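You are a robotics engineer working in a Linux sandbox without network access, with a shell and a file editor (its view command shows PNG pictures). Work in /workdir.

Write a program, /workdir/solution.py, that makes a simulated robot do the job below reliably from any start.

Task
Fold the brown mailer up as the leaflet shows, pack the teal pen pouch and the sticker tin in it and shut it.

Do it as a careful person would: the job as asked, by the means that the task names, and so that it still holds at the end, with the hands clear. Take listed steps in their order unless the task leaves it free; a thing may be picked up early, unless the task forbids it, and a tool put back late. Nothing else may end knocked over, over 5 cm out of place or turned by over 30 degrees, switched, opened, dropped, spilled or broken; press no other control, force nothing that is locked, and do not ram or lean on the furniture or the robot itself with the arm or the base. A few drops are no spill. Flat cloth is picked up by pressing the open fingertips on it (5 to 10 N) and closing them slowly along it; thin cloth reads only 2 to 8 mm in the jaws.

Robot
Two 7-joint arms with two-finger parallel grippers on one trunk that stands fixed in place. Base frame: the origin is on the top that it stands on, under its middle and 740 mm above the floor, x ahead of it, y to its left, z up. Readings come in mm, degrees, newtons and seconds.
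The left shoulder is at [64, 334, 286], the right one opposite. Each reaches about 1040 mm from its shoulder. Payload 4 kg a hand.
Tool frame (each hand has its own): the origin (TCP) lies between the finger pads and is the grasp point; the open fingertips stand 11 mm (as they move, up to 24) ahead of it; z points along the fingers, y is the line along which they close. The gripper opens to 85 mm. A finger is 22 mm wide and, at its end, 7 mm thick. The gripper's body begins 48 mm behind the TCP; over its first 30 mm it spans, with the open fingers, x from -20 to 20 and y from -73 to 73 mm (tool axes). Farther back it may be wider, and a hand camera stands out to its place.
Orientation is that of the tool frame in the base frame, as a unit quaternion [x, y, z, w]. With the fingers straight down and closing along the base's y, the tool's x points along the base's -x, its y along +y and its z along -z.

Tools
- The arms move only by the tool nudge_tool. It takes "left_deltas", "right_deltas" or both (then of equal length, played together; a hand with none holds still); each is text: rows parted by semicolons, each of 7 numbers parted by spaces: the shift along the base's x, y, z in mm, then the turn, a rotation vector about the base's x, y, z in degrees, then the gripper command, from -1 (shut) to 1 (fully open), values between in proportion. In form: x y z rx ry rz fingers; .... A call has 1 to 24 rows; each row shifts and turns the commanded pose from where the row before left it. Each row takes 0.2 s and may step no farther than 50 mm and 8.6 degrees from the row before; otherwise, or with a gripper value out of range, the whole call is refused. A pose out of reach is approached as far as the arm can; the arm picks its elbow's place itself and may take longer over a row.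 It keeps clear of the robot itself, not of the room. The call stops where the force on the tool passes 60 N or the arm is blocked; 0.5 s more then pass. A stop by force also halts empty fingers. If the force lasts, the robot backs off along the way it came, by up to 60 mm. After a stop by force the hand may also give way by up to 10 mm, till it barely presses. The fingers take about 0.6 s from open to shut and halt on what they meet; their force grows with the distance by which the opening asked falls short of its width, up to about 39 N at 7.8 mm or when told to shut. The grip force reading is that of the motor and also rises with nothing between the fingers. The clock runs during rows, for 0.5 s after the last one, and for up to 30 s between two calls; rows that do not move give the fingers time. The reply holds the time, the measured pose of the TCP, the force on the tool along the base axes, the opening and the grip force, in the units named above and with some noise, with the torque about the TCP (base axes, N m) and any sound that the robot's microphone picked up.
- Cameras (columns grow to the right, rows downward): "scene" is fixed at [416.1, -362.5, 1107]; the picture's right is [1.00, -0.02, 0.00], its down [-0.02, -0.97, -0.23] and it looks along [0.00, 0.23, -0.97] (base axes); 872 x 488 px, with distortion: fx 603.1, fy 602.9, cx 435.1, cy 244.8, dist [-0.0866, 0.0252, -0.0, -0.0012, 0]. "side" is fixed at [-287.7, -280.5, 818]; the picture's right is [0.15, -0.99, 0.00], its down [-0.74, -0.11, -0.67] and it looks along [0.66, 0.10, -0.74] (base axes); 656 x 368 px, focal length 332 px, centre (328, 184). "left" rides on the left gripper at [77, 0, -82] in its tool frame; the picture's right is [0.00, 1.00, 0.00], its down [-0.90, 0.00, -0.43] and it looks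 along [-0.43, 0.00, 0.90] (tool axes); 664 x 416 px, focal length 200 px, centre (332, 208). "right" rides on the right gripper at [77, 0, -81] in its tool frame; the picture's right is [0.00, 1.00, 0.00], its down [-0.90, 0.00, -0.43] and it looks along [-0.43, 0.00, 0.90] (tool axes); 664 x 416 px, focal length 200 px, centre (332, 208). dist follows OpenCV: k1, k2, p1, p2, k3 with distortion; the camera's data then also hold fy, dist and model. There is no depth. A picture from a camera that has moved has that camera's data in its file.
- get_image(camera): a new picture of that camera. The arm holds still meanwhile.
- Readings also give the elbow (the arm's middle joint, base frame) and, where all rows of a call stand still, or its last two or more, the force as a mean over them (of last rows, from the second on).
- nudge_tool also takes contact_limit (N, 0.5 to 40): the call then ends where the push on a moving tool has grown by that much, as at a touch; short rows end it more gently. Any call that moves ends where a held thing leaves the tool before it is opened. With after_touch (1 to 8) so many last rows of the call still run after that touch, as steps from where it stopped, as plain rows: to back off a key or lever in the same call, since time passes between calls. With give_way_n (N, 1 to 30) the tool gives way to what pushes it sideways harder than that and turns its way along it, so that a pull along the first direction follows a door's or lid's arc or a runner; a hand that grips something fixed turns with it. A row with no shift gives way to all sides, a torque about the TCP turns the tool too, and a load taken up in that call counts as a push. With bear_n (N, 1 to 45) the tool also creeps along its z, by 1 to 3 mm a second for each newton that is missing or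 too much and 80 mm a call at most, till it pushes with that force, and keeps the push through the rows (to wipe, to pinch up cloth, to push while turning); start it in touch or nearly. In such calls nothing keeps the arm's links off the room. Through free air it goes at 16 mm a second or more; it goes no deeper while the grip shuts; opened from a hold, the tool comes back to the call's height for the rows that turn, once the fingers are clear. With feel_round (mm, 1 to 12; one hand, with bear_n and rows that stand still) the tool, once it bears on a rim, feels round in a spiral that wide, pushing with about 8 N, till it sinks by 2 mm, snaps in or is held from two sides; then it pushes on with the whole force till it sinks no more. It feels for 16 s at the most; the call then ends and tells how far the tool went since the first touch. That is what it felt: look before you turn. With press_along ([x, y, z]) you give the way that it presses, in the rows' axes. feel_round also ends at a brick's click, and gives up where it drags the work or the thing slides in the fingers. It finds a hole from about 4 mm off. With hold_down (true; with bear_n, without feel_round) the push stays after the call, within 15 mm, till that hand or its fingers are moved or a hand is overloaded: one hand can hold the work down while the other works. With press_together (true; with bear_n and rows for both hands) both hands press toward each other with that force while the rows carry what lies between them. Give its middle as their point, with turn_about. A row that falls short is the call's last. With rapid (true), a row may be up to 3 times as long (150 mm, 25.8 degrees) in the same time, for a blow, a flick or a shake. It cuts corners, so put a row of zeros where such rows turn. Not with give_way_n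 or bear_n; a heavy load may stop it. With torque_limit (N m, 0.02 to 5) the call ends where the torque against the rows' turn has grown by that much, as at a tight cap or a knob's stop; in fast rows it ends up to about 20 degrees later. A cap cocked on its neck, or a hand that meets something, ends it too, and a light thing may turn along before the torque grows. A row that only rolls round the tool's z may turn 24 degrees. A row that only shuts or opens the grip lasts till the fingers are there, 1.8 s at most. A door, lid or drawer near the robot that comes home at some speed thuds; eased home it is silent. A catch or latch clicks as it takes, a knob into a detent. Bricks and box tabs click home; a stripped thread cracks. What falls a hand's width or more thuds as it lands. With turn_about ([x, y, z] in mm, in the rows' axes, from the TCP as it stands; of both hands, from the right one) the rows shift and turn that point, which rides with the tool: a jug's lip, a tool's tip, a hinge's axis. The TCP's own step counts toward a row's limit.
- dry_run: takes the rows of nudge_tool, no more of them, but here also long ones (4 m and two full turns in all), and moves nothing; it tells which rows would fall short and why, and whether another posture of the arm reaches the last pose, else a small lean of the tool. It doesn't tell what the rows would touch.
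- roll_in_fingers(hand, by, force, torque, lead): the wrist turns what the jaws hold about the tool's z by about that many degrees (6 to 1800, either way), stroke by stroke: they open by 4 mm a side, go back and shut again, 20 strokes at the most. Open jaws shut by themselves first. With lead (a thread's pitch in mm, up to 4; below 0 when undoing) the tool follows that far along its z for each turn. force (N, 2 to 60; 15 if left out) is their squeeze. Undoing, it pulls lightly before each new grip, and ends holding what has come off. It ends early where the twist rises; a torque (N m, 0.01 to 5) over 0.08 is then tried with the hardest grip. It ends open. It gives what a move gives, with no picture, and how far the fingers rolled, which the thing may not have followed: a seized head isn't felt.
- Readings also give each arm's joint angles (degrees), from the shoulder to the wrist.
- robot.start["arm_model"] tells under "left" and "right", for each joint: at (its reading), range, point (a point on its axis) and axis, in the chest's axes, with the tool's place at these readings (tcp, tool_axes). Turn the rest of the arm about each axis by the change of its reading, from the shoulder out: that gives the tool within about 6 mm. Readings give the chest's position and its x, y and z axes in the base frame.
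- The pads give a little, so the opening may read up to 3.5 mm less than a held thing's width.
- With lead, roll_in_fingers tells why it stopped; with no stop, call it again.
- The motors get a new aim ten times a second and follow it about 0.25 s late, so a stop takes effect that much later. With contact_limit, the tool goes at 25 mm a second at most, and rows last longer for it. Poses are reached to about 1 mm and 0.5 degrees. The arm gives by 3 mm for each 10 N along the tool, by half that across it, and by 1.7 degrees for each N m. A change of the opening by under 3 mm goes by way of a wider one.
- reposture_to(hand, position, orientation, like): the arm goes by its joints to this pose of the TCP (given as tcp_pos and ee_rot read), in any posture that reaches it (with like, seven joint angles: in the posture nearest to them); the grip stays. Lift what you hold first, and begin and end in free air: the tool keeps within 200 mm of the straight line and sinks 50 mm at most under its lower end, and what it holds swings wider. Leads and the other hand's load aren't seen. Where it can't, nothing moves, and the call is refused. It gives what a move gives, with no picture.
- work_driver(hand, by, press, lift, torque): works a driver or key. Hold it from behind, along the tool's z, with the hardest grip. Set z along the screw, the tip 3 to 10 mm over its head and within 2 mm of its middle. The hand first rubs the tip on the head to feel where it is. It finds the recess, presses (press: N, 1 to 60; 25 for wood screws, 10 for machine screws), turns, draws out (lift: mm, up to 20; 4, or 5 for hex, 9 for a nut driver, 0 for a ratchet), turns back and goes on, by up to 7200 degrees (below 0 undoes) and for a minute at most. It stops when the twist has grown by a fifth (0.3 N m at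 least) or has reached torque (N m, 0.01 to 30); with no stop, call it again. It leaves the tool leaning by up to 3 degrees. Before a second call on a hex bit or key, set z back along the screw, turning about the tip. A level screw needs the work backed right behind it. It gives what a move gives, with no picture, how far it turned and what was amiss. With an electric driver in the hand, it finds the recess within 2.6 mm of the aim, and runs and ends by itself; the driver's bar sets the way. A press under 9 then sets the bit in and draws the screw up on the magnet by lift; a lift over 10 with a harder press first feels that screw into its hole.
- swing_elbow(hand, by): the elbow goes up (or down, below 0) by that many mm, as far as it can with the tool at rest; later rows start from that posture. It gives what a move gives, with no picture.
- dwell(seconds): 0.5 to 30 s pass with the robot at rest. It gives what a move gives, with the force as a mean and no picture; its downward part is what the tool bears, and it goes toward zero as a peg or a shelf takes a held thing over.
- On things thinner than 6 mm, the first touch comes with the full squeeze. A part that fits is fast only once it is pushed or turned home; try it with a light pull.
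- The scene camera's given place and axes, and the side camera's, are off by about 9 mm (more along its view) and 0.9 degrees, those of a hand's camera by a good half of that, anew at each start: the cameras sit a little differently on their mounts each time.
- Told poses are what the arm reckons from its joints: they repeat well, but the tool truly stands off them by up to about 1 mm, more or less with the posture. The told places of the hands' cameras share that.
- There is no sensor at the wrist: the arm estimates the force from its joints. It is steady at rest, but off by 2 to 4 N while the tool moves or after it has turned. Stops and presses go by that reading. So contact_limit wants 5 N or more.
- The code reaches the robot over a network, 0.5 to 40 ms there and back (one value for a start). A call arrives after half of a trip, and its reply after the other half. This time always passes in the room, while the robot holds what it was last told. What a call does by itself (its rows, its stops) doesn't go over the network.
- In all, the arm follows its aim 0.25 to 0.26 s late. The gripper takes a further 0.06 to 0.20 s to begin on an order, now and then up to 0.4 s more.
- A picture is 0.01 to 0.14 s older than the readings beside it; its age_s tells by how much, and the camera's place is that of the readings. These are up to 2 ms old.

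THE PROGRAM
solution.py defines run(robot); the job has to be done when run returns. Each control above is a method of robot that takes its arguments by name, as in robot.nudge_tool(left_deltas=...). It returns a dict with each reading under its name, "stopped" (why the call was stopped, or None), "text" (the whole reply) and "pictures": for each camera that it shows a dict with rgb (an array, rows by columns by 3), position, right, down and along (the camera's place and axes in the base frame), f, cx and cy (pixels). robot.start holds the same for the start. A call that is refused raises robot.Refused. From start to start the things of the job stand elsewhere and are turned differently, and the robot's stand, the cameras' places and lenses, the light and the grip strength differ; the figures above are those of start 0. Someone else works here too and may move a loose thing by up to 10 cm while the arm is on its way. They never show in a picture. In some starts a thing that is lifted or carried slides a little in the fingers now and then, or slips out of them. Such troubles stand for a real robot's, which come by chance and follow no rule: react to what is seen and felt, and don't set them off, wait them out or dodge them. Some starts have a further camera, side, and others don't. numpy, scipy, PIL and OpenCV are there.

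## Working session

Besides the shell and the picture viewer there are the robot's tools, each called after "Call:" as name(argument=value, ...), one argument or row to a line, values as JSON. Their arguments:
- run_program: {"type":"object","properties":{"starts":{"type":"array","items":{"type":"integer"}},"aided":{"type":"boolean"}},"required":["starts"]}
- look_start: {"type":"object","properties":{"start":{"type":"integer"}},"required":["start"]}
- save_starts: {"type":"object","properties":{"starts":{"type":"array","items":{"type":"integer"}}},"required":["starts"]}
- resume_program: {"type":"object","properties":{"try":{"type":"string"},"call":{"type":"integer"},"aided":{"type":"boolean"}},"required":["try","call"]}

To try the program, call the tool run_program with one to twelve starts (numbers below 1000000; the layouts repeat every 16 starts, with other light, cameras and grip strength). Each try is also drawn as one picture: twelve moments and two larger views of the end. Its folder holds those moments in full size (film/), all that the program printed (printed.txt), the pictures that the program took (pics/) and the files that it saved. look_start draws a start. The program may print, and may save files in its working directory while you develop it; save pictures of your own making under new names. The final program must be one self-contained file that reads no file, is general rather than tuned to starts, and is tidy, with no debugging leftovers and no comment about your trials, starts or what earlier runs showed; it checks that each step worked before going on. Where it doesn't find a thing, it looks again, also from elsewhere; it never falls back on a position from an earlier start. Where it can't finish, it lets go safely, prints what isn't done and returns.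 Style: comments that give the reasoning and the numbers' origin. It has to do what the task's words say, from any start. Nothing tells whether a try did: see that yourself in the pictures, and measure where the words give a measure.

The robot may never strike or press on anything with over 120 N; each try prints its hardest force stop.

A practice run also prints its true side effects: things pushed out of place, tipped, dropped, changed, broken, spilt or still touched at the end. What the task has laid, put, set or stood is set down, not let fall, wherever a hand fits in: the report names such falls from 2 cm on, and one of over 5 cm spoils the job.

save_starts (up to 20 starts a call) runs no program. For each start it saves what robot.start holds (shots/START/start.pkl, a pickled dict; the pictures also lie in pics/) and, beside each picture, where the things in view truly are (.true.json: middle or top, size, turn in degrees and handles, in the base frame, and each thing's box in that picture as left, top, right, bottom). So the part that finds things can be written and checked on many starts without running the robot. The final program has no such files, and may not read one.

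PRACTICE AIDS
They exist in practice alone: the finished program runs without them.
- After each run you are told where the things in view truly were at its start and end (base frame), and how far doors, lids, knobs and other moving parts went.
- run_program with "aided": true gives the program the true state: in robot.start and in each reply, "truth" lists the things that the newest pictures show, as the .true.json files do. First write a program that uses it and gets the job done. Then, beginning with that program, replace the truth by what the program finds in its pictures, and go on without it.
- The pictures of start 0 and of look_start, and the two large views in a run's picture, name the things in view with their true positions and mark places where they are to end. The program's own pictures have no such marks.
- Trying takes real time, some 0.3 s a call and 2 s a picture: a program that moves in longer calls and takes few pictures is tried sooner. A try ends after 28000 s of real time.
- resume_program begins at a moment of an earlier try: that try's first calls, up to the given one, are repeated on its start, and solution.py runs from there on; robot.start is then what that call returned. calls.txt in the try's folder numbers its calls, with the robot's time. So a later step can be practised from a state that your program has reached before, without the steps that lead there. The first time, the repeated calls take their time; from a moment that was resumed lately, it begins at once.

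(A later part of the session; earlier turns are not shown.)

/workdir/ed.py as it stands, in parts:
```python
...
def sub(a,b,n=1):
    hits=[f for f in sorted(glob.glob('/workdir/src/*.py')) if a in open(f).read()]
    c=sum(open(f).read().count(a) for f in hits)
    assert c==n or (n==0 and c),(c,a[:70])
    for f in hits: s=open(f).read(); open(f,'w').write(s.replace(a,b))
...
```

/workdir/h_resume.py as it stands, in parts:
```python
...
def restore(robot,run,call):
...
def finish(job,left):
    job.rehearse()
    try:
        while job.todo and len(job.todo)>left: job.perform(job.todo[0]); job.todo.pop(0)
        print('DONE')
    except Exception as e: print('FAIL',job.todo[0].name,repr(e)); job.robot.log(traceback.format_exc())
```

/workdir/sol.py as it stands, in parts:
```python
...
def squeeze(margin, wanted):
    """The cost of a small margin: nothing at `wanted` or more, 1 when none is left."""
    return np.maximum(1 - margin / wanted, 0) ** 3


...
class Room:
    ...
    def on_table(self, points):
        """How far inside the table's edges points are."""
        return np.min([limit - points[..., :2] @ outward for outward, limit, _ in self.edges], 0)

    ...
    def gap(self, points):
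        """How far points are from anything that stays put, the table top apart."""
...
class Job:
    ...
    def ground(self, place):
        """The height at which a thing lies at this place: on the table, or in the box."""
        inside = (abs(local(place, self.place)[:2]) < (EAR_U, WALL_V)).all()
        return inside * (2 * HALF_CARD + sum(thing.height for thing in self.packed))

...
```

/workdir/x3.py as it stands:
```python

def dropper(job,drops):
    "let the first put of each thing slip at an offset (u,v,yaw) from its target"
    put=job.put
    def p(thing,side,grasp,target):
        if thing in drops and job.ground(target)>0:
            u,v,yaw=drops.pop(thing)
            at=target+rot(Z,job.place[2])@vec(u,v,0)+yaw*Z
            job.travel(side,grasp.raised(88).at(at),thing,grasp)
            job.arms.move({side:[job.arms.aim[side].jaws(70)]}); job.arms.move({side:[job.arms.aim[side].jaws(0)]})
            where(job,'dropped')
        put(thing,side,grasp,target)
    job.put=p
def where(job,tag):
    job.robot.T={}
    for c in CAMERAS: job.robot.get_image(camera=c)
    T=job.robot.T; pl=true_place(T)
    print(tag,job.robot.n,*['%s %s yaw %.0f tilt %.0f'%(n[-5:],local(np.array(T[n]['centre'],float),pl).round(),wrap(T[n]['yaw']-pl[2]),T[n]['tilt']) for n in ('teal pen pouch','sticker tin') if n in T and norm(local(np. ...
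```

```bash
cd /workdir && cat src/70_job.py
```

```text
# ---------------------------------------------------------------------------- the job

# Places where the box may be worked: in reach of both arms, with its lid towards the robot.
PLACES = grid(np.arange(180, 561, 12), np.arange(-300, 301, 20), np.arange(40, 141, 10))
NEAR_BY = grid(np.arange(-8, 9, 4), np.arange(-10, 11, 5), np.arange(-5, 6, 2.5))
SLIDE_COST = 0.25  # what moving the box counts against a strained arm (see `squeeze`)
TRIES = 5
SURE, FAINT = 0.42, 0.28  # scores of `locate`; look-alikes and blind spots reach about 0.25
OVERVIEWS = [{side: tip(x, side * y, 380, cam=0) for side in SIDES} for x, y in ((380, 260), (420, 90))]


def apart(a, b):
    """How far two places are from each other; a degree moves a box's corner by about 2 mm."""
    return norm((a - b)[..., :2]) + 2 * abs(wrap((a - b)[..., 2]))


def box_holds(folds):
    """Ways to take hold of the box to slide it, each {side: (pose before, pose holding)}."""
    if folds["front"] > 70:
        grips = [tip(u, -WALL_V, 35, cam=cam, tilt=tilt)
                 for u in (-30, 30) for cam in (0, 180) for tilt in (-20, 0, 20)]
        return [{side: (grip.jaws(34), grip)} for side in SIDES for grip in grips]

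    def clamp(spot, out, facing, lean):
        """Shut fingers that press 2.5 mm (5 N) into the edge at `spot`, leaning along it."""
        R = rot(out, lean) @ tool_axes(-Z, facing * out)
        return tuple(Pose(spot + (PAD + gap) * out + (abs(lean) / 20 - 1) * Z, R, 0).drawn(tip_length(0))
                     for gap in (7, -2.5))

    # The flat blank offers nothing to pinch, so two hands clamp it between opposite edges.
    edges = [(vec(u, v, 0), vec(-u, v, 0)) for u, v in ((EAR_END, -80), (EAR_END, 80), (SIDE_END, 0))]
    edges += [(vec(s * u, back, 0), vec(s * u, front, 0))
              for s in SIDES for u, back, front in ((45, 286, -RIM_V), (195, 52.7, -52.7))]
    lying = box_edges(folds)[:, 2] < 4
    edges = [pair for pair in edges if all(lying[norm(EDGE_POINT - spot).argmin()] for spot in pair)]
    return [{side: clamp(a, unit(a - b), facing_a, lean_a),
             -side: clamp(b, unit(b - a), facing_b, lean_b)}
            for a, b in edges for side in SIDES
            for facing_a, facing_b, lean_a, lean_b in grid(SIDES, SIDES, (-20, 0, 20), (-20, 0, 20))
            if norm(a - b) > 200 or facing_a == facing_b == 1]  # no camera fits between near hands


def grasps(thing, shifts, leans):
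    """Grasps across a thing, in its own frame, with the fingertips just clear of the table."""
    return [tip(0, shift, max(5, 2.5 + PAD * abs(sin(lean))), lean=lean, w=thing.width).jaws(0)
            for shift, lean in grid(shifts, leans)]


Transfer = namedtuple("Transfer", "cost side grasp source target")


class Job:
    """Knows where everything is and lends the stages its hands and eyes."""

    def __init__(self, robot):
        self.robot, self.arms = robot, Arms(robot)
        self.mounts, self.colours = Mounts(), {}
        self.room = self.place = None
        self.folds, self.locked = dict(FLAT), set()
        self.things, self.packed = {}, []
        self.todo = list(STAGES)
        self.rehearsals, self.places, self.costs = {}, np.zeros((0, 3)), {}

    # ------------------------------------------------------------------------ looking

    def robot_balls(self):
        return np.vstack([TRUNK, *map(self.arms.balls, SIDES)])

    def views_of(self, pictures, robot_balls, cameras=CAMERAS):
        views = [View(camera, pictures[camera], robot_balls, self.colours.get(camera))
                 for camera in cameras]
        self.colours.update({view.camera: view.table_colour for view in views})
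        self.mounts.apply(views)
        return views

    def look(self, cameras=CAMERAS):
        pictures = {name: self.robot.get_image(camera=name)["pictures"][name] for name in cameras}
        return self.views_of(pictures, self.robot_balls(), cameras)

    def survey(self):
        """Look over the table from high up; the start's pictures fill in what the arms hide."""
        at_start = self.robot_balls()
        self.arms.unfold(OVERVIEWS[0])
        views = self.look() + self.views_of(self.robot.start["pictures"], at_start)
        if self.take_stock(views) < SURE:
            self.arms.move({side: [pose] for side, pose in OVERVIEWS[1].items()})
            if self.take_stock(views + self.look()) < FAINT:
                raise Trouble("the mailer, the pouch and the tin are not all to be seen")

    def take_stock(self, views):
        """Find everything. Returns the worst score."""
        self.mounts = Mounts()
        self.mounts.apply(views)
        place, worst = find_blank(views)
        self.mounts.aim_scene(views, place)
        self.place, _ = fit_box(views, place, FLAT, (), self.mounts, (8, 6, 4, 3, 2, 1.4, 1, 1))
        self.room = Room(views)
        self.arms.wall_gap = self.room.wall_gap
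        return min(worst, *self.find_things(views).values())

    def may_lie(self, thing, points):
        """Where on the table a thing is sought. The pouch's label would pass for the tin."""
        free = (self.room.on_table(points) > 0) & (self.room.gap(points + 10 * Z) > 20)
        if thing is TIN:
            pouch = self.things.get(POUCH, self.place + 90 * Z)
            free &= (abs(local(points, pouch)[..., :2]) > (40, 80)).any(-1)
        return free

    def find_things(self, views):
        """Seek the things that are not yet packed all over the table. Returns their scores."""
        scores = {}
        for thing in (POUCH, TIN)[len(self.packed):]:
            place, scores[thing] = thing.find(views, partial(self.may_lie, thing))
            if scores[thing] > FAINT:
                self.things[thing] = place
        return scores

    def measure(self, unsure=(), guesses=({},), reach=120):
        """Update the box's place and creases from new pictures; the best of `guesses` counts.
        It takes less to confirm a place than to believe in a new one."""
        place, folds, share = track_box(
            self.look(), self.place, [{**self.folds, **guess} for guess in guesses],
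            crease_limits(self.locked), unsure, reach, self.mounts)
        if share < (0.33 if apart(place, self.place) < 10 else 0.43):
            raise Trouble("the box does not look as it should")
        self.place, self.folds = place, folds

    def ground(self, place):
        """The height at which a thing lies at this place: on the table, or in the box."""
        inside = (abs(local(place, self.place)[:2]) < (EAR_U, WALL_V)).all()
        return inside * (2 * HALF_CARD + sum(thing.height for thing in self.packed))

    def spot(self, thing, side, place):
        """Look for a thing near a place, from the hand above it. Returns whether it is seen."""
        views, ground = self.look([ARM[side]]), self.ground(place)
        if ground:
            sights = [thing.find(views, None, place[:2], 70, ground)]
        else:
            sights = [shape.find(views, partial(self.may_lie, thing), place[:2], 130)
                      for shape in (thing, thing.on_edge())]
        place, score = max(sights, key=lambda sight: sight[1])
        if score > SURE:
            self.things[thing] = place
        return score > SURE

    def peer(self, thing):
        """Look for a thing from right above the box. Returns whether it is seen. It shows only
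        faintly if it leans on a wall, but so does the pouch's label in the middle."""
        side, middle = 1 if self.place[1] > 0 else -1, self.place[:2]
        pose = tip(-side * 60, -10, 120, cam=outward(side), lean=5).at(self.place)
        self.make_way(-side, [pose], 25)
        self.travel(side, pose)
        if self.spot(thing, side, self.place):
            return True
        place, score = thing.find(self.look([ARM[side]]), lambda p: norm(p[..., :2] - middle) > 24,
                                  middle, 80, self.ground(self.place))
        if score > FAINT:
            self.things[thing] = place
        return score > FAINT

    def search(self, thing):
        """Look for a thing all over the table from high up, and failing that in the box."""
        views = []
        for overview in OVERVIEWS:
            self.go(overview)
            views += self.look()
        seen = self.find_things(views)[thing] > FAINT
        if self.locked and (not seen or self.ground(self.things[thing])):
            seen = self.peer(thing)
        if not seen:
            raise Trouble(f"the {thing.name} is nowhere to be seen")

    # ------------------------------------------------------------------------ getting about

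    def clutter(self, but=None):
        """Balls that cover the box and the things on the table."""
        edges = placed(box_edges(self.folds)[::2], self.place)
        balls = [np.c_[edges, np.full(len(edges), 4)]]
        for thing, place in self.things.items():
            if thing is not but:
                balls.append(np.c_[placed(thing.balls()[:, :3], place), thing.balls()[:, 3]])
        return np.vstack(balls)

    def travel(self, side, goal, held=None, grasp=None):
        """Take a hand through free air to a pose in the base frame."""
        def go_to(pose, berth=0):
            others = np.vstack([self.clutter(held), self.arms.balls(-side) + (0, 0, 0, berth)])
            _, way = self.room.route(side, self.arms.aim[side], pose, others, load)
            try:
                self.arms.move({side: way})
            except Trouble as trouble:
                if "would meet" not in str(trouble) or berth >= 40:
                    raise
                go_to(pose, berth + 20)  # the robot keeps its arms farther apart than planned

        self.arms.sync(side)
        load = None
        if held:
            load = np.c_[(held.balls()[:, :3] - grasp.p) @ grasp.R, held.balls()[:, 3]]
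        elif self.arms.twisted(side):
            spot = self.roomy_spot(side, 390, self.arms.balls(-side), 200)
            go_to(spot)
            self.arms.untwist(side, spot)
        go_to(goal)
        self.arms.place_elbow(side)

    def roomy_spot(self, side, height, balls, wanted):
        """An easy pose near by, at which an arm is `wanted` clear of these balls if it can be."""
        def cost(pose):
            (centres, radii), arm = hand_shape(pose), arm_balls(side, pose)
            return (self.room.strain(side, centres, radii)
                    + 3 * squeeze(least_gap(arm[:, :3], arm[:, 3], balls), wanted)
                    + 3 * squeeze(least_gap(arm[:, :3], arm[:, 3], self.arms.balls(-side)), 25)
                    + norm(centres - hand_shape(self.arms.aim[side])[0]).max() / 1000)

        return min((tip(*SHOULDER[side][:2] + far * vec(cos(a), sin(a)), height, cam=a, w=40)
                    for far, a in grid((340, 420), side * np.arange(-45, 121, 15))), key=cost)

    def make_way(self, side, poses, wanted):
        """Move an arm aside unless it is `wanted` clear of the other one at all these poses."""
        needed, arm = np.vstack([arm_balls(-side, pose) for pose in poses]), self.arms.balls(side)
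        if least_gap(arm[:, :3], arm[:, 3], needed) < wanted:
            self.travel(side, self.roomy_spot(side, 260, needed, 60))

    def go(self, goals):
        """Take one or both hands to poses in the base frame, the one with the easier way first."""
        def effort(side):
            others = np.vstack([self.clutter(), self.arms.balls(-side)])
            return self.room.route(side, self.arms.aim[side], goals[side], others)[0]

        order = list(goals)
        if len(order) == 2:
            cost, first = min((effort(side), side) for side in SIDES)
            order = first, -first
            self.make_way(-first, [goals[first]], 5 if cost < 10 else np.inf)  # free ways cost 1 to 5
        for side in order:
            self.travel(side, goals[side])

    # ------------------------------------------------------------------------ for the stages

    def reach(self, poses, guesses=({},)):
        self.go({side: pose.at(self.place) for side, pose in poses.items()})
        self.confirm(guesses)

    def confirm(self, guesses=({},)):
        """Look at the box again, since it may have been moved while the hands were under way."""
        before = self.place
        self.measure(guesses=guesses)
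        if apart(self.place, before) > 20:
            raise Trouble("the box is not where it was")

    def move(self, paths, step=40, turn=8):
        self.arms.move({side: [pose.at(self.place) for pose in poses] for side, poses in paths.items()},
                       step, turn)

    def press(self, side, pose, depth):
        """Come down on `pose` and aim `depth` below it; the arm presses with about 3 N a mm."""
        height = max(12, self.arms.aim[side].p[2] - pose.p[2])
        self.move({side: [pose.raised(height), pose.raised(12)]})
        self.move({side: [pose.raised(-depth)]}, step=4)

    def pinch(self, poses, opening):
        self.move({side: [pose.jaws(opening)] for side, pose in poses.items()})
        self.move({side: [pose.jaws(0)] for side, pose in poses.items()})
        if not all(map(self.pinches, poses)):
            raise Trouble("the fingers missed the card")

    def pinches(self, side):
        """Whether the fingers are shut on card: one layer reads 3 mm, a rolled side 10."""
        return 1.2 < self.arms.read(side, "width") < 13

    def let_go(self, sides, distance=70):
        self.arms.sync(*sides)
        opened = {side: self.arms.aim[side].jaws(min(85, self.arms.pose(side).w + 24)) for side in sides}
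        self.arms.move({side: [pose] for side, pose in opened.items()})
        self.arms.move({side: [pose.drawn(distance)] for side, pose in opened.items()})

    def release(self):
        """After trouble: set down what is carried and let go, as far as the arms can."""
        for side in filter(self.arms.holds, SIDES):
            self.arms.touch_down(side)
        with suppress(Trouble):
            self.let_go(SIDES)

    def wait(self, seconds):
        self.arms.wait(seconds)

    def listen(self):
        """The number of clicks heard since the last time."""
        clicks, self.arms.clicks = self.arms.clicks, 0
        return clicks

    def overhangs(self, pose):
        return self.room.on_table(pose.at(self.place).p) < -30

    def expect(self, folds):
        self.folds.update(folds)

    # ------------------------------------------------------------------------ pouch and tin

    def best_transfer(self, thing, start, options, targets, penalty=0):
        """The easiest way to take a thing to one of the targets by one of the grasps `options`."""
        sources = start + grid([0], [0], np.arange(0, 360, thing.symmetry))
        clutter = self.clutter(thing)
        clutter = clutter[clutter[:, 2] > 5]
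        found = []
        for grasp in options:
            centres, radii = hand_shape(grasp.jaws(thing.width + 24).raised(self.ground(start)))
            crowding = squeeze(least_gap(placed(centres, sources), radii, clutter), 15)
< truncated lines 310-348 >
...t well in the fingers")

    def topple(self, thing, side, grasp, place):
        """Lay a thing flat that stands on its edge between the fingers: one of them pushes it
        over, away from the table's edge."""
        wide = grasp.jaws(85).raised(24).at(place)
        shift = max(wide.R[:, 1], -wide.R[:, 1], key=lambda way: self.room.on_table(wide.p + way))
        self.arms.move({side: [wide.raised(-24)]})
        self.arms.move({side: [wide, wide._replace(p=wide.p + 58 * shift)]}, step=6)
        self.things[thing] = place + 37 * shift

    def put(self, thing, side, grasp, target):
        """Over the box the hand keeps to the front, away from the lid, until it is nearly in.
        It opens with its tips 19 over the table: any deeper, its knuckles wedge between the walls.
        On the table it feels its way down, since the thing may hang tilted in the fingers."""
        def check_grip():
            if not self.arms.holds(side):
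                raise Trouble("it slipped out of the fingers")

        boxed = self.ground(target) > 0
        aside = boxed * 25 * rot(Z, self.place[2])[:, 1]
        down = grasp.raised(boxed * max(self.ground(target), 13.5) - 0.5).at(target)
        self.travel(side, grasp.raised(88 if boxed else 20).at(target - aside), thing, grasp)
        check_grip()
        if boxed:
            self.confirm()
            way = [grasp.raised(70).at(target - 0.6 * aside), grasp.raised(45).at(target), down]
            self.arms.move({side: way}, step=8)
        else:
            self.arms.touch_down(side, down.p[2])
        check_grip()
        self.things[thing] = target
        opened = grasp.jaws(thing.width + 5)
        self.arms.move({side: [self.arms.aim[side].jaws(opened.w)]})
        self.arms.move({side: [opened.raised(75).at(target), opened.raised(95).at(target - aside)]},
                       step=15)

    def transfer(self, thing, how):
        """One attempt to move a thing; a look afterwards tells where it really is."""
        _, side, grasp, source, target = how
        above = [grasp.jaws(70).raised(70).at(place) for place in np.linspace(source, target, 5)]
        self.make_way(-side, above + [grasp.at(source), grasp.at(target)], 25)
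        try:
            self.pick(thing, side, grasp, source)
            self.put(thing, side, grasp, target)
        except Trouble as trouble:
            print(f"{thing.name}: {trouble}")
            if self.arms.holds(side):
                self.put(thing, side, grasp, source)
            else:
                self.let_go([side])
        if not self.spot(thing, side, self.things[thing]):
            self.search(thing)

    def best_parking(self, thing, *keep_clear):
        """Like `best_transfer`, to a handy spot on the table that is clear of these balls."""
        spots = grid(np.arange(150, 700, 35), np.arange(-750, 751, 35), np.arange(0, 360, 30))
        spots = spots[self.room.on_table(spots) > 50]
        others = np.vstack([*keep_clear, self.clutter(thing)])
        centres, radius = placed(thing.balls()[:, :3], spots), thing.width / 2
        gap = np.min([(norm(centres[..., :2] - ball[:2]) - ball[3]).min(-1) for ball in others], 0)
        handy = np.min([self.room.strain_at(side, tip(0, 0, 8, cam=cam, w=70), spots)
                        for side in SIDES for cam in (90, -90)], 0)
        penalty = (3 * squeeze(gap - radius - 10, 30) + squeeze(self.room.gap(centres).min(-1) - radius, 40)
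                   + squeeze(self.room.on_table(centres).min(-1) - radius, 40) + 2 * handy
                   + norm((spots - self.things[thing])[:, :2]) / 1000)
        best = np.argsort(penalty)[:600]
        room = (thing.length - thing.width) * 0.42
        options = grasps(thing, np.unique([-room, 0, room]), range(-45, 31, 15))
        return self.best_transfer(thing, self.things[thing], options, spots[best], penalty[best])

    def make_room(self, thing):
        """Slide the box away from a thing that has come to lie too near it to be gripped."""
        distance = norm((self.places - self.things[thing])[:, :2])
        near = norm((self.place - self.things[thing])[:2]) < 280
        if self.locked and near and self.best_parking(thing).cost > 1:
            cost = (self.costs[self.todo[0], self.todo[0].sides[0]] + 3 * squeeze(distance - 200, 150)
                    + apart(self.places, self.place) / 300)
            self.slide(self.places[cost.argmin()])

    def centre_pouch(self):
        """Beside a wall the pouch cannot be gripped. So two fingertips draw it to the middle of
        the box, or push it in by its end if they find it propped on the rim. The other hand pins
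        the box by the top of a side, or it would slide along."""
        u, v, turn = local(self.things[POUCH], self.place) - self.place[2] * Z
        s, finger = 1 if u > 0 else -1, partial(tip, lean=max(0, v / 2))
        pin = tip(-s * EAR_U, -20, 66, lean=8, tilt=-s * 25)
        above = finger(u, np.clip(v, -28, 28), 115, cam=turn % 180 - 180, w=40)
        self.reach({s: above, -s: pin.raised(50)})
        self.arms.touch_down(s)
        depth = above.p[2] - self.arms.aim[s].p[2] + 4
        if depth > 65:
            way = [above.raised(-depth), finger(0, 0, 115 - depth, w=40)]
        else:
            beyond = max(placed([95 * Y, -95 * Y], (u, v, turn)), key=norm)[:2]
            way = [above, finger(*beyond, 115), finger(*beyond, 69), finger(s * 70, 0, 69)]
        self.press(-s, pin, 6)
        self.move({s: way}, step=6, turn=4)
        self.move({s: [way[-1].raised(85)], -s: [pin.raised(50)]})
        self.peer(POUCH)

    def pack(self, thing, turns):
        """Set a thing down in the middle of the box, by way of a handier spot if that helps. It
        lies well if it leaves 10 mm along the walls for the wings and the tuck flap. If it has
        slipped and lies askew in the box, the pouch is drawn straight and the tin taken out."""
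        options = grasps(thing, [0], thing.leans)
        for _ in range(2 * TRIES):
            start = self.things[thing]
            rim = local(placed(thing.outline(0, 0), start), self.place)
            if (abs(rim[:, :2]) < (78, 45)).all():
                self.packed.append(thing)
                del self.things[thing]
                return
            if not self.ground(start):
                self.make_room(thing)
                targets = placed([2 * Y], self.place) + grid([0], [0], self.place[2] + vec(*turns))
                how = self.best_transfer(thing, start, options, targets)
                if how.cost > 0.7:
                    first = self.best_parking(thing)
                    if self.best_transfer(thing, first.target, options, targets).cost < how.cost - 0.3:
                        how = first
                self.transfer(thing, how)
            elif thing is POUCH:
                self.centre_pouch()
            else:
                self.transfer(thing, self.best_parking(thing))
            self.measure()

    # ------------------------------------------------------------------------ the box's place

    def rehearse(self):
        """Run each stage dry, from the creases that are folded whichever hand has led before,
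        and rate the places for it; more finely where there is little room."""
        def rate(places):
            self.places = np.vstack([self.places, places])
            for key, rehearsal in self.rehearsals.items():
                self.costs[key] = np.r_[self.costs.get(key, []), rehearsal.cost(self.room, places)]

        folds = FLAT
        for stage in STAGES:
            for side in stage.sides:
                self.rehearsals[stage, side] = Rehearsal(stage, side, folds)
            folds = {name: min(self.rehearsals[stage, side].folds[name] for side in stage.sides)
                     for name in NAMES}
        rate(PLACES)
        for stage in STAGES:
            cost = np.min([self.costs[stage, side] for side in stage.sides], 0)
            if cost.min() > 0.3:
                rate(np.vstack([place + NEAR_BY for place in self.places[np.argsort(cost)[:6]]]))

    def plan(self):
        """The leading hand and the place for each stage still to do, with the least strain and
        the least sliding in all. The box's present place is the last candidate."""
        costs = [np.array([np.r_[self.costs[stage, side],
                                 self.rehearsals[stage, side].cost(self.room, self.place[None])]
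                           for side in stage.sides]) for stage in self.todo]
        # Only places that are among the best for some run of stages are worth comparing.
        sums = np.cumsum([0 * costs[0][0]] + [cost.min(0) for cost in costs], 0)
        worthy = np.unique([np.r_[np.argsort(sums[last] - sums[first])[:30], len(self.places)]
                            for last in range(len(sums)) for first in range(last)])
        places = np.vstack([self.places, self.place])[worthy]
        distance = apart(places[:, None], places)
        choices, ahead = [], 0
        for stage, cost in zip(self.todo[::-1], costs[::-1]):
            slide = 1e6 if stage is STAGES[-1] else SLIDE_COST  # a half shut box offers no hold
            per_mm = 1 / 800 if stage is STAGES[0] else 1 / 2000  # and the flat blank a poor one
            total = slide * (distance > 0) + per_mm * distance + cost[:, worthy].min(0) + ahead
            choices.insert(0, total.argmin(1))
            ahead = total.min(1)
        plan, here = [], -1
        for stage, cost, choice in zip(self.todo, costs, choices):
            here = choice[here]
            plan.append((stage, stage.sides[cost[:, worthy[here]].argmin()], places[here]))
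        return plan

    def best_hold(self, path):
        """The hold that takes the box farthest along a path with the least strain, and how far.
        Holds beside or behind the trunk are avoided: the way there is narrow."""
        found, progress = [], np.linspace(0, 1, len(path))
        for hold in box_holds(self.folds):
            holding = {side: pose for side, (_, pose) in hold.items()}
            cost = sum(np.max([self.room.strain_at(side, pose.raised(z), path) for z in (0, 80)], 0)
                       + squeeze(placed([pose.p], path)[:, 0, 0], 200)
                       for side, pose in holding.items())
            if len(hold) == 2:
                cost += crossing(holding, path)
            worth = progress + 0.3 * (progress == 1) - np.maximum.accumulate(cost)
            worth[progress < 0.3] = -np.inf
            found.append((worth.max(), hold, path[:worth.argmax() + 1]))
        return max(found, key=lambda option: option[0])[1:]

    def slide(self, goal):
        """Slide the box to a place, taking a new hold whenever the last one runs out of room."""
        for _ in range(6):
            if apart(self.place, goal) < 8:
                return
            card = thinned(box_edges(self.folds))
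            hold, path = self.best_hold(self.room.slide_path(card, self.place, goal))
            ready, holding = ({side: poses[k] for side, poses in hold.items()} for k in (0, 1))
            for idle in set(SIDES) - set(hold):
                self.make_way(idle, [ready[-idle].at(place) for place in (path[0], *path[::-3])], 25)
            self.reach({side: pose.raised(70) for side, pose in ready.items()})
            self.move({side: [pose.raised(70), pose.raised(10), pose] for side, pose in ready.items()})
            self.move({side: [pose] for side, pose in holding.items()}, step=3)
            self.arms.move({side: [pose.at(place) for place in path[1:]]
                            for side, pose in holding.items()})
            self.place = path[-1]
            self.move({side: [pose] for side, pose in ready.items()}, step=5)
            self.move({side: [pose.raised(90)] for side, pose in ready.items()})
            self.measure()
        raise Trouble("the box does not slide to its place")

    def prepare(self):
        """Clear the room that the work will take and slide the box to the next stage's place.
        Returns the hand that leads in that stage."""
        plan = self.plan()
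        _, side, goal = plan[0]
        if self.folds["floor"] > 8:  # tipped up, the box offers no hold
            goal = self.place
        card = thinned(box_edges(self.folds))
        path = self.room.slide_path(card, self.place, goal) if apart(self.place, goal) >= 8 else []
        swept = [np.c_[placed(card, place), np.full(len(card), 30)] for place in path[1::3]]
        for stage, lead, place in plan:
            balls = self.rehearsals[stage, lead].footprint()
            swept.append(np.c_[placed(balls[:, :3], place), balls[:, 3]])
        swept = np.unique(np.round(np.vstack(swept) / (8, 8, 1000, 8)) * 8, axis=0)
        for _ in range(2 * TRIES):
            in_way = [thing for thing, place in self.things.items() if not (self.locked and self.ground(place))
                      and least_gap(placed(thing.balls()[:, :3], place), thing.width / 2, swept) < 8]
            if not in_way:
                self.slide(goal)
                return side
            self.make_room(in_way[0])
            self.transfer(in_way[0], self.best_parking(in_way[0], swept))
        raise Trouble("there is no room for the work")

    def recover(self, stage, overview):
        """Let go, step back and see what state the box is in and where the things are."""
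        self.release()
        self.go(overview)
        tips = (0, 20, 42) if stage.work is raise_back_wall and not self.locked else ()
        guesses = [{}] + [{"floor": angle, "back": angle} for angle in tips]
        if stage.work in (raise_back_wall, fold_other_side):
            guesses += [{**guess, **state} for guess in guesses
                        for side in set(SIDES) - self.locked for state in side_states(side)]
        self.measure(stage.creases, guesses, 160)
        self.find_things(self.look())

    def perform(self, stage):
        shaken = False
        for attempt in range(TRIES):
            try:
                if shaken:
                    self.recover(stage, OVERVIEWS[1 - attempt % 2])
                    shaken = False
                if not stage.done(self, stage):
                    stage.work(self, self.prepare())
                    self.measure(stage.creases)
                if stage.done(self, stage):
                    return
            except (Trouble, self.robot.Refused) as trouble:
                print(f"{stage.name}: {trouble}")
                shaken = True
        raise Trouble(f"could not {stage.name}")

    def work(self):
        self.survey()
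        self.rehearse()
        while self.todo:
            self.perform(self.todo[0])
            self.todo.pop(0)


def run(robot):
    job = Job(robot)
    try:
        job.work()
    except (Trouble, robot.Refused) as trouble:
        print(f"Stopped: {trouble}. Not done: {', '.join(stage.name for stage in job.todo)}.")
        with suppress(robot.Refused):
            job.release()
```

```bash
cd /workdir && sed -n 305,352p src/70_job.py; ls runs/068_start603 | head -80; W=130 ./lg 068 603 380 420
```

```text
        clutter = clutter[clutter[:, 2] > 5]
        found = []
        for grasp in options:
            centres, radii = hand_shape(grasp.jaws(thing.width + 24).raised(self.ground(start)))
            crowding = squeeze(least_gap(placed(centres, sources), radii, clutter), 15)
            awkward = (1 + grasp.R[2, 2]) + abs(grasp.p[1]) / 200
            for side in SIDES:
                across = max(0, -side * sources[0, 1]) / 1500
                take = self.room.strain(side, placed(centres, sources), radii) + crowding + across
                put = self.room.strain_at(side, grasp.raised(self.ground(targets[0])), targets) + penalty
                found.append(Transfer(take.min() + put.min() + awkward, side, grasp,
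                                      sources[take.argmin()], targets[put.argmin()]))
        return min(found, key=lambda transfer: transfer.cost)

    def pick(self, thing, side, grasp, source):
        """Take hold of a thing. Someone may move it while the hand is on its way, so the hand
        looks twice as it comes down, and feels whether a finger lands on it."""
        def look_again():
            seen = boxed or self.spot(thing, side, source)
            now = thing.turned_like(self.things[thing], source)
            if apart(now, source) > 25:
                raise Trouble("it has been moved")
            return seen, now

        boxed = self.ground(source) > 0
        grasp = grasp.raised(self.ground(source) - 3 * boxed)  # it may have slid off the pouch
        opened = grasp.jaws(thing.width + 24)
        self.travel(side, opened.raised(75).at(source))
        seen, place = look_again()
        if not seen:
            raise Trouble("it is not where it was")
        self.arms.move({side: [opened.raised(75).at(place), opened.raised(25).at(place)]}, step=20)
        look_again()
        force = self.arms.read(side, "wrist_force")[2]
        self.arms.move({side: [opened.at(place)]}, step=7)
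        if self.arms.read(side, "wrist_force")[2] > force + 5:
            raise Trouble("a finger came down on it")
        self.arms.move({side: [grasp.at(place)]})
        if abs(self.arms.read(side, "width") - thing.height) < 5:
            self.topple(thing, side, grasp, place)
            raise Trouble("it stood on its edge")
        self.arms.move({side: [grasp.raised(70 if boxed else 15).at(place)]}, step=8)
        if abs(self.arms.read(side, "width") - thing.width) > 5:
            raise Trouble("it does not sit well in the fingers")

    def topple(self, thing, side, grasp, place):
        """Lay a thing flat that stands on its edge between the fingers: one of them pushes it
        over, away from the table's edge."""
calls.txt
film
film.png
joints.txt
log.txt
look01.pkl
look02.pkl
look03.pkl
look04.pkl
look05.pkl
look06.pkl
look07.pkl
look08.pkl
look09.pkl
look10.pkl
look11.pkl
look12.pkl
look13.pkl
look14.pkl
look15.pkl
look16.pkl
look17.pkl
look18.pkl
look19.pkl
look20.pkl
look21.pkl
look22.pkl
look23.pkl
look24.pkl
look25.pkl
look26.pkl
look27.pkl
look28.pkl
look29.pkl
look30.pkl
look31.pkl
look32.pkl
look33.pkl
look34.pkl
look35.pkl
look36.pkl
look37.pkl
look38.pkl
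look39.pkl
look40.pkl
look41.pkl
look42.pkl
look43.pkl
look44.pkl
look45.pkl
look46.pkl
look47.pkl
look48.pkl
look49.pkl
look50.pkl
look51.pkl
look52.pkl
look53.pkl
look54.pkl
look55.pkl
look56.pkl
look57.pkl
look58.pkl
look59.pkl
look60.pkl
look61.pkl
look62.pkl
look63.pkl
look64.pkl
look65.pkl
look66.pkl
look67.pkl
look68.pkl
look69.pkl
look70.pkl
look71.pkl
look72.pkl
look73.pkl
look74.pkl
look75.pkl
380 614s place_elbow>reposture reposture_to l[-173 79 188] F[2 -0 0] w85 r[-130 -54 380] F[1 1 2] w0
381 615s place_elbow>reposture reposture_to l[-173 79 188] F[2 -0 0] w85 r[-130 -54 380] F[1 1 2] w0
382 616s place_elbow>reposture reposture_to l[-173 79 188] F[1 1 0] w85 r[-130 -54 380] F[1 1 2] w0
383 618s place_elbow>reposture reposture_to l[-173 79 188] F[1 0 0] w85 r[-130 -54 380] F[1 1 2] w0
384 626s travel>go_to l*[321 -149 316] F[3 1 -3] w0 r[-130 -54 380] F[1 1 2] w0
385 628s travel>go_to l*[385 -126 381] F[2 1 -5] w0 r[-130 -54 380] F[1 1 2] w0
LOOK 47 [ 308 -140   98] moved 1 err [ 0.1  0.1 -0.1] 
FIND pen pouch 0.55 [ 293. -300.  125.] sticker tin 0.74 [146. 171.  -7.]
===== pack the pen pouch
PLAN +1[ 308 -139   97] +1 -1 +1 -1
392 633s travel>go_to l[386 -125 381] F[2 3 -5] w0 r*[-140 -10 131] F[0 1 4] w0
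393 638s travel>go_to l*[141 -10 130] F[3 1 -4] w0 r[-140 -10 131] F[1 2 4] w0
LOOK 49 [ 308 -140   98] moved 1 err [-0.1 -0.1  0.1] 
TRANSFER pouch 2.3 1 y40 lean-15 [ 293 -300  125] [185  55 300]
397 644s travel>go_to l[141 -10 130] F[2 1 -4] w0 r*[-572 328 260] F[1 2 2] w40
398 645s place_elbow>reposture reposture_to l[141 -10 130] F[3 1 -4] w0 r[-571 328 260] F[1 1 2] w40
399 646s place_elbow>reposture reposture_to l[141 -10 130] F[3 1 -5] w0 r[-572 328 260] F[1 1 1] w40
400 647s place_elbow>reposture reposture_to l[141 -10 130] F[2 -0 -5] w0 r[-572 328 260] F[0 1 2] w40
401 654s travel>go_to l*[-173 68 87] F[2 1 -3] w77 r[-572 328 260] F[-0 1 1] w40
403 656s transfer>pick l*[-175 71 37] F[1 1 -4] w77 r[-572 328 260] F[0 1 1] w40
404 657s transfer>pick l*[-174 70 12] F[2 1 -3] w77 r[-572 328 260] F[-0 1 1] w40
405 658s transfer>pick l*[-173 69 6] F[1 1 -4] w52 r[-572 328 260] F[-0 1 1] w40
406 659s transfer>pick l*[-173 69 20] F[1 1 -4] w52 r[-572 328 260] F[-0 1 1] w40
407 664s travel>go_to l*[-172 69 168] F[2 2 -4] w52 r[-572 328 260] F[-1 1 1] w40 | left hand out of reach, approached as fa: row 
TROUBLE pen pouch: left hand out of reach, approached as far as the arm can: row 5 (row 5: joint 4 at its end (1 is at the shoulde
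408 668s travel>go_to l*[-172 67 25] F[2 2 -3] w52 r[-572 328 260] F[-1 1 1] w40
409 670s put>touch_down l*[-172 67 6] F[0 -0 1] w52 r[-572 328 260] F[-1 1 1] w40
410 671s transfer>put l*[-172 67 5] F[1 -0 -1] w57 r[-572 328 260] F[-1 1 1] w40
411 673s transfer>put l*[-172 67 101] F[0 -2 -1] w57 r[-572 328 260] F[-0 1 1] w40
LOOK 52 [ 308 -140   98] moved 0 err [-0.1  0.1  0. ] 
TRANSFER pouch 2.2 1 y40 lean-15 [ 293 -300  124] [185  55 300]
416 677s travel>go_to l[-173 67 101] F[-0 -1 -2] w57 r*[-571 328 260] F[1 1 2] w40
417 680s travel>go_to l*[-174 69 87] F[0 0 -2] w76 r[-571 328 260] F[1 1 1] w40
419 682s transfer>pick l*[-174 68 36] F[-0 -0 -1] w76 r[-571 328 260] F[1 1 1] w40
420 683s transfer>pick l*[-174 67 12] F[-1 1 -0] w76 r[-571 328 260] F[1 1 1] w40
```

```bash
cd /workdir && cat ed.py && python3 - <<'E'
from ed import *
sub('''        penalty = (3 * squeeze(gap - radius - 10, 30) + squeeze(self.room.gap(centres).min(-1) - radius, 40)
                   + squeeze(self.room.on_table(centres).min(-1) - radius, 40) + 2 * handy
''','''        penalty = (3 * squeeze(gap - radius - 10, 30) + 2 * handy
                   + squeeze(self.room.gap(centres).min(-1) - radius, 40)
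                   + squeeze(self.room.on_table(centres).min(-1) - radius, 40)
''')
sub('''            in_way = [thing for thing, place in self.things.items() if not (self.locked and self.ground(place))
                      and least_gap''','''            in_way = [thing for thing, place in self.things.items()
                      if not (self.locked and self.ground(place))
                      and least_gap''')
E
cat > y3.py <<'E'
def run(robot):
    job=restore(robot,'068_start603',391); finish(job,3); where(job,'end')
E
./mk h_aided.py h_resume.py x3.py y3.py; ls runs/068_start603/state*; awk 'length>105 {print FILENAME": "FNR": "length}' src/*.py
```

```text
import glob
def sub(a,b,n=1):
    hits=[f for f in sorted(glob.glob('/workdir/src/*.py')) if a in open(f).read()]
    c=sum(open(f).read().count(a) for f in hits)
    assert c==n or (n==0 and c),(c,a[:70])
    for f in hits: s=open(f).read(); open(f,'w').write(s.replace(a,b))
def redef(name,new,cls=None):
    "replace (or delete) a top-level def/class, or a method of cls"
    import ast
    for f in sorted(glob.glob('/workdir/src/*.py')):
        s=open(f).read(); body=ast.parse(s).body
        if cls: body=[m for c in body if getattr(c,'name',0)==cls for m in c.body]
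        for n in body:
            if getattr(n,'name',0)==name:
                L=s.split('\n'); a=min([n.lineno]+[d.lineno for d in n.decorator_list])-1; b=n.end_lineno
                if not new.strip(): b+=1 if cls else 2
                open(f,'w').write('\n'.join(L[:a]+(new.strip('\n').split('\n') if new.strip() else [])+L[b:])); return
    raise KeyError(name)
runs/068_start603/state006.pkl
runs/068_start603/state043.pkl
runs/068_start603/state066.pkl
runs/068_start603/state089.pkl
runs/068_start603/state112.pkl
runs/068_start603/state208.pkl
runs/068_start603/state270.pkl
runs/068_start603/state391.pkl
runs/068_start603/state566.pkl
```

Call:
resume_program(
  try="068_start603",
  call=391,
  aided=true,
)

```text
start 603: the program ran to its end; ended at 729 s after 36 calls; force stops 1, the hardest at 64 N; side effects: order pouch was dropped, not set down; teal pen pouch was let fall 25 cm into its place; picture: runs/070_start603/film.png
truly, at the start (base frame, mm): brown mailer middle [254.0, -154.0, 2.0], turned 115.0 degrees; teal pen pouch middle [228.0, -517.0, 11.0], turned -48.0 degrees; brown mailer inside top [250.0, -155.0, 3.0], turned 115.0 degrees; sticker tin middle [145.0, 171.0, 9.0], turned 133.0 degrees; brown mailer front wall middle [333.0, -117.0, 2.0], turned to 0.0 degrees (shut 90.0, open 0.0); brown mailer right front ear middle [282.0, -8.0, 2.0], turned to -0.0 degrees (shut 90.0, open 0.0); brown mailer left front ear middle [382.0, -226.0, 2.0], turned to -0.0 degrees (shut 90.0, open 0.0); brown mailer left inner wall middle [337.0, -334.0, 2.0], turned to 0.0 degrees (shut 90.0, open 0.0); brown mailer left wall top middle [323.0, -303.0, 2.0], turned to 0.0 degrees (shut 90.0, open 0.0)
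truly, at the end (base frame, mm): brown mailer middle [261.0, -205.0, 58.0], turned 124.0 degrees; teal pen pouch middle [-48.0, -734.0, 11.0], turned 165.0 degrees; brown mailer inside top [259.0, -207.0, 54.0], turned 124.0 degrees; sticker tin middle [145.0, 171.0, 9.0], turned 133.0 degrees; brown mailer front wall middle [240.0, -219.0, 117.0], turned to 90.5 degrees (shut 90.0, open 0.0); brown mailer right inner wall middle [183.0, -148.0, 61.0], turned to 86.6 degrees (shut 90.0, open 0.0); brown mailer right outer wall middle [179.0, -142.0, 61.0], turned to 89.6 degrees (shut 90.0, open 0.0); brown mailer left outer wall middle [290.0, -305.0, 61.0], turned to 89.6 degrees (shut 90.0, open 0.0); brown mailer right wall top middle [155.0, -162.0, 65.0], turned to 92.8 degrees (shut 90.0, open 0.0); brown mailer left wall top middle [263.0, -319.0, 65.0], turned to 93.5 degrees (shut 90.0, open 0.0)
truly, parts that move: brown mailer front wall turns from 90 (shut) to 0 (open) degrees: 0 at the start, 0 to 90.5 on the way, 90.5 at the end; brown mailer right front ear turns from 90 (shut) to 0 (open) degrees: -0 at the start, -0 to -0 on the way, -0 at the end; brown mailer left front ear turns from 90 (shut) to 0 (open) degrees: -0 at the start, -0 to 89.5 on the way, 89.5 at the end; brown mailer left inner wall turns from 90 (shut) to 0 (open) degrees: 0 at the start, 0 to 85.9 on the way, 85.9 at the end; brown mailer left wall top turns from 90 (shut) to 0 (open) degrees: 0 at the start, 0 to 94.9 on the way, 93.5 at the end; brown mailer right wall top turns from 90 (shut) to 0 (open) degrees: 92.9 at the start, 92.8 to 92.9 on the way, 92.8 at the end; brown mailer right lid wing turns from 90 (shut) to 0 (open) degrees: 0.1 at the start, 0.1 to 0.2 on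 the way, 0.2 at the end; brown mailer right outer wall turns from 90 (shut) to 0 (open) degrees: 89.6 at the start, 89.5 to 89.6 on the way, 89.6 at the end
396 pack the pen pouch: the box does not look as it should
403 pack the pen pouch: the box does not look as it should
410 pack the pen pouch: the box does not look as it should
417 pack the pen pouch: the box does not look as it should
424 pack the pen pouch: the box does not look as it should
FAIL pack the pen pouch Trouble('could not pack the pen pouch')
end 427
```

```bash
cd /workdir && cut -c1-220 runs/070_start603/log.txt | head -50; sed -n 385,400p runs/070_start603/calls.txt | cut -c1-200; W=150 ./lg 068 603 270 381 | cut -c1-170 | grep -v place_elbow | tail -70
```

```text
===== pack the pen pouch
PLAN +1[ 308 -139   97] +1 -1 +1 -1
392 650s travel>go_to l[385 -124 375] F[2 3 -5] w0 r*[-140 -10 130] F[-0 1 0] w0
393 654s travel>go_to l*[140 -10 130] F[1 0 -5] w0 r[-140 -10 130] F[-0 1 0] w0
LOOK 1 [ 308 -140   98] moved 0 err [ 47.5  65.9 -26.6] tilt 83 58.0 front=90(89) back=88(85) lid=-7(0) o+=90(90) t+=93(90) i+=87(90) fe-=90(90) be-=90(90) o-=90(90) t-=94(90) i-=86(90)
TROUBLE pack the pen pouch: the box does not look as it should
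397 661s release>let_go l*[140 -10 130] F[1 1 -5] w24 r*[-140 -10 130] F[-1 1 0] w24
398 662s release>let_go l*[140 -16 200] F[1 3 -4] w24 r*[-140 -16 200] F[0 1 2] w24
399 665s travel>go_to l[140 -16 199] F[1 3 -4] w24 r*[-129 -54 379] F[0 1 1] w0
400 669s travel>go_to l*[387 -124 379] F[1 1 -5] w0 r[-129 -55 379] F[0 1 2] w0
LOOK 2 [ 308 -140   98] moved 0 err [ 47.5  65.9 -26.6] tilt 83 58.0 
TROUBLE pack the pen pouch: the box does not look as it should
404 680s release>let_go l*[387 -124 379] F[0 2 -5] w24 r*[-129 -55 379] F[1 1 1] w24
405 681s release>let_go l*[386 -124 449] F[1 3 -4] w24 r*[-129 -55 450] F[1 1 1] w24
406 684s travel>go_to l[386 -124 449] F[1 2 -3] w24 r*[35 -118 380] F[0 1 3] w0
407 686s travel>go_to l*[213 -141 380] F[1 3 -4] w0 r[34 -118 380] F[1 1 3] w0
LOOK 3 [ 308 -140   98] moved 0 err [ 57.8  72.9 -26.6] tilt 83 58.0 
TROUBLE pack the pen pouch: the box does not look as it should
411 696s release>let_go l*[213 -141 381] F[2 3 -4] w24 r*[34 -117 380] F[1 1 2] w24
412 697s release>let_go l*[213 -141 451] F[1 2 -5] w24 r*[35 -118 450] F[2 0 2] w24
413 699s travel>go_to l[213 -141 451] F[1 4 -4] w24 r*[-128 -55 380] F[1 -1 2] w0
414 703s travel>go_to l*[387 -124 381] F[2 4 -3] w0 r[-128 -55 380] F[1 -0 2] w0
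LOOK 4 [ 308 -140   98] moved 0 err [ 47.5  65.9 -26.6] tilt 83 58.0 
TROUBLE pack the pen pouch: the box does not look as it should
418 714s release>let_go l*[387 -124 381] F[1 2 -5] w24 r*[-128 -55 380] F[2 -0 2] w24
419 715s release>let_go l*[387 -124 450] F[2 2 -4] w24 r*[-129 -55 451] F[2 1 1] w24
420 718s travel>go_to l[387 -124 450] F[3 1 -4] w24 r*[35 -118 379] F[2 0 2] w0
421 721s travel>go_to l*[213 -141 380] F[2 2 -5] w0 r[35 -118 379] F[2 0 2] w0
LOOK 5 [ 308 -140   98] moved 0 err [ 57.8  72.9 -26.6] tilt 83 58.0 
TROUBLE pack the pen pouch: the box does not look as it should
Traceback (most recent call last):
  File "solution.py", line 2270, in finish
    while job.todo and len(job.todo)>left: job.perform(job.todo[0]); job.todo.pop(0)
                                           ~~~~~~~~~~~^^^^^^^^^^^^^
  File "solution.py", line 2124, in perform
    raise Trouble(f"could not {stage.name}")
<run_path>.Trouble: could not pack the pen pouch

385 635.4 s nudge_tool
386 635.5 s get_image
387 635.6 s get_image
388 635.6 s get_image
389 636.3 s get_image
390 636.4 s get_image
391 636.4 s get_image
392 650.1 s nudge_tool
393 654.5 s nudge_tool
394 654.6 s get_image
395 654.6 s get_image
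396 654.7 s get_image
397 661.0 s nudge_tool
398 662.1 s nudge_tool
399 665.0 s nudge_tool
400 669.3 s nudge_tool
SIGHT 33 pen pouch True expected [ 206. -475.  114.] seen [ 214. -475.  117.] true ([207.0, -475.0, 26.0], 117.0, 90)
291 474s transfer>pick l[238 -156 260] F[1 2 -4] w40 r*[-311 152 38] F[-3 2 4] w77
292 475s transfer>pick l[238 -156 260] F[1 2 -4] w40 r*[-311 151 13] F[-3 3 5] w77
293 477s transfer>pick l[238 -156 260] F[2 2 -4] w40 r*[-312 156 5] F[-3 2 7] w22
294 478s pick>topple l[238 -156 260] F[2 2 -4] w40 r*[-310 150 16] F[-4 2 4] w85
295 481s pick>topple l[238 -156 260] F[3 2 -6] w40 r*[-255 166 40] F[-2 3 3] w85
TROUBLE pen pouch: it stood on its edge
296 482s transfer>let_go l[238 -156 260] F[2 2 -5] w40 r*[-255 166 40] F[-2 3 2] w85
297 483s transfer>let_go l[238 -156 260] F[3 2 -5] w40 r*[-244 133 101] F[-3 3 4] w85
LOOK 35 [ 311 -142  100] moved 0 err [-0.2  0.3 -0.2] 
TRANSFER pouch 0.4 -1 y-10 lean30 [ 198 -444  118] [ 325 -540    0]
302 487s travel>go_to l[238 -156 260] F[1 2 -6] w40 r*[-277 161 89] F[-4 3 3] w77
304 488s transfer>pick l[238 -156 260] F[1 2 -6] w40 r*[-279 162 39] F[-3 4 2] w77
305 490s transfer>pick l[238 -156 260] F[2 2 -6] w40 r*[-279 162 14] F[-2 3 2] w77
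306 491s transfer>pick l[238 -156 260] F[3 2 -6] w40 r*[-280 165 8] F[-3 3 2] w52
307 492s transfer>pick l[238 -156 260] F[3 2 -6] w40 r*[-280 165 23] F[-2 3 1] w52
308 498s travel>go_to l[238 -156 260] F[1 3 -6] w40 r*[-389 59 27] F[-2 1 3] w52
309 499s travel>go_to l[238 -156 260] F[1 3 -4] w40 r*[-394 54 28] F[-2 1 1] w52
310 500s put>touch_down l[238 -156 260] F[1 3 -5] w40 r*[-394 55 9] F[-1 0 2] w52 | stopped: stopped in row 1 (right hand): the force on the tool chan
311 502s transfer>put l[238 -156 260] F[1 3 -5] w40 r*[-394 55 9] F[-0 0 2] w57
312 504s transfer>put l[238 -156 260] F[1 4 -6] w40 r*[-395 55 104] F[1 -0 1] w57
LOOK 38 [ 311 -142  100] moved 0 err [ 0.   0.6 -0.3] 
TRANSFER pouch 0.0 -1 y0 lean0 [ 326 -538    0] [ 309 -142  189]
317 507s travel>go_to l[238 -156 260] F[2 2 -4] w40 r*[-393 54 87] F[0 -0 0] w76
319 509s transfer>pick l[238 -156 260] F[2 2 -4] w40 r*[-391 54 36] F[2 1 2] w76
320 510s transfer>pick l[238 -156 260] F[2 3 -5] w40 r*[-391 54 11] F[1 -1 3] w76
321 512s transfer>pick l[238 -156 260] F[3 3 -5] w40 r*[-391 54 5] F[1 -0 3] w52
322 513s transfer>pick l[238 -156 260] F[1 3 -5] w40 r*[-391 54 19] F[-0 -1 0] w52
323 520s travel>go_to l[238 -156 260] F[2 3 -6] w40 r*[-183 43 220] F[0 0 2] w52
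324 521s travel>go_to l[239 -156 260] F[-0 1 -6] w40 r*[-146 31 216] F[-0 2 1] w0 | stopped: stopped in row 4 (right hand): the held thing left the to
325 524s travel>go_to l*[238 -156 260] F[1 4 -6] w40 r*[0 -23 89] F[2 -0 2] w0
TROUBLE pen pouch: it slipped out of the fingers
326 524s transfer>let_go l[238 -156 260] F[1 4 -6] w40 r*[-0 -23 90] F[2 -0 2] w24
327 526s transfer>let_go l[238 -156 260] F[1 4 -6] w40 r*[-1 -22 160] F[1 0 1] w24
SIGHT 40 pen pouch False expected [ 326. -536.    0.] seen [ 326. -536.    0.] true ([285.0, -306.0, 11.0], -57.0, 0)
329 530s travel>go_to l[238 -156 260] F[2 4 -6] w40 r*[-128 -47 380] F[1 0 2] w0
330 533s travel>go_to l*[384 -137 381] F[1 3 -5] w0 r[-128 -47 380] F[1 0 2] w0
334 536s travel>go_to l[384 -137 381] F[2 2 -6] w0 r*[32 -116 380] F[0 1 1] w0
335 539s travel>go_to l*[210 -147 379] F[2 3 -5] w0 r[32 -116 380] F[1 1 1] w0
FIND pen pouch 0.52 [ 288. -303.  124.] sticker tin 0.74 [146. 171.  -7.]
SIGHT 42 pen pouch None expected [ 326. -536.    0.] seen [ 288. -303.  124.] true ([285.0, -306.0, 11.0], -57.0, 0)
LOOK 43 [ 313 -141  100] moved 1 err [ 1.5  0.9 -0.2] 
TRANSFER pouch 3.4 1 y-40 lean15 [ 288 -303  304] [150 -15   0]
346 553s travel>go_to l[209 -146 379] F[1 3 -5] w0 r*[-499 434 264] F[1 1 2] w0
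347 555s travel>go_to l[209 -146 379] F[1 4 -5] w0 r*[-524 460 260] F[1 1 1] w40
352 567s travel>go_to l*[-169 83 107] F[1 2 -4] w0 r[-522 459 260] F[1 1 2] w40
353 568s travel>go_to l*[-170 86 88] F[2 0 -2] w77 r[-522 459 260] F[1 1 1] w40
355 570s transfer>pick l*[-173 92 38] F[0 0 -1] w77 r[-522 459 260] F[1 1 1] w40
356 571s transfer>pick l*[-172 92 12] F[0 0 -1] w77 r[-522 459 260] F[0 1 1] w40
357 573s transfer>pick l*[-172 90 6] F[1 2 1] w52 r[-522 459 260] F[1 1 1] w40
358 574s transfer>pick l*[-172 90 22] F[0 1 -2] w52 r[-522 459 260] F[1 1 1] w40
360 579s travel>go_to l*[-171 90 149] F[1 3 -2] w52 r[-522 459 260] F[1 1 1] w40 | left hand out of reach, approached as fa: row 4 (row 4: joint 4 at 
361 580s travel>go_to l*[-170 90 156] F[0 1 -2] w52 r*[-522 459 261] F[1 1 1] w40 | left hand out of reach, approached as fa: row 2 (row 2: joint 4 at
TROUBLE pen pouch: left hand out of reach, approached as far as the arm can: row 2 (row 2: joint 4 at its end (1 is at the shoulder); short by 31.0 mm
362 584s travel>go_to l*[-169 84 26] F[-0 2 -2] w52 r[-523 459 261] F[1 1 1] w40
363 586s put>touch_down l*[-169 84 6] F[1 -2 1] w52 r[-522 459 261] F[1 1 1] w40
364 587s transfer>put l*[-169 84 6] F[0 -1 -1] w57 r[-522 459 261] F[1 1 1] w40
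365 589s transfer>put l*[-169 84 102] F[0 -2 -0] w57 r[-522 459 261] F[1 1 1] w40
LOOK 46 [ 309 -139   98] moved 9 err [0.6 0.7 0.1] 
TRANSFER pouch 2.5 1 y40 lean-15 [ 289 -303  124] [185  55 300]
370 592s travel>go_to l[-175 74 102] F[-0 -2 1] w57 r*[-542 435 259] F[1 1 1] w40
371 597s travel>go_to l*[-173 74 169] F[0 -0 -0] w57 r[-542 435 260] F[1 1 1] w40 | left hand out of reach, approached as fa: row 3 (row 3: joint 4 at
TROUBLE pen pouch: left hand out of reach, approached as far as the arm can: row 3 (row 3: joint 4 at its end (1 is at the shoulder); short by 22.0 mm
372 598s transfer>let_go l*[-174 75 175] F[0 0 -1] w81 r[-542 435 260] F[1 1 1] w40
373 599s transfer>let_go l*[-173 77 180] F[3 -1 1] w81 r[-542 435 260] F[1 1 1] w40 | left hand out of reach, approached as fa: row 1 (row 1: joint 4 
TROUBLE pack the pen pouch: left hand out of reach, approached as far as the arm can: row 1 (row 1: joint 4 at its end (1 is at the shoulder); short b
374 600s release>let_go l*[-173 78 182] F[2 -2 1] w85 r*[-542 435 264] F[1 2 1] w64
375 601s release>let_go l*[-173 79 188] F[3 0 1] w85 r*[-542 435 300] F[0 -1 0] w64 | left hand out of reach, approached as fa: row 1 (row 1: joint 4 
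376 608s travel>go_to l[-173 79 188] F[1 0 -1] w85 r*[-178 -24 371] F[0 1 0] w0
377 610s travel>go_to l[-173 79 188] F[1 -1 -1] w85 r*[-130 -55 380] F[1 1 4] w0
```

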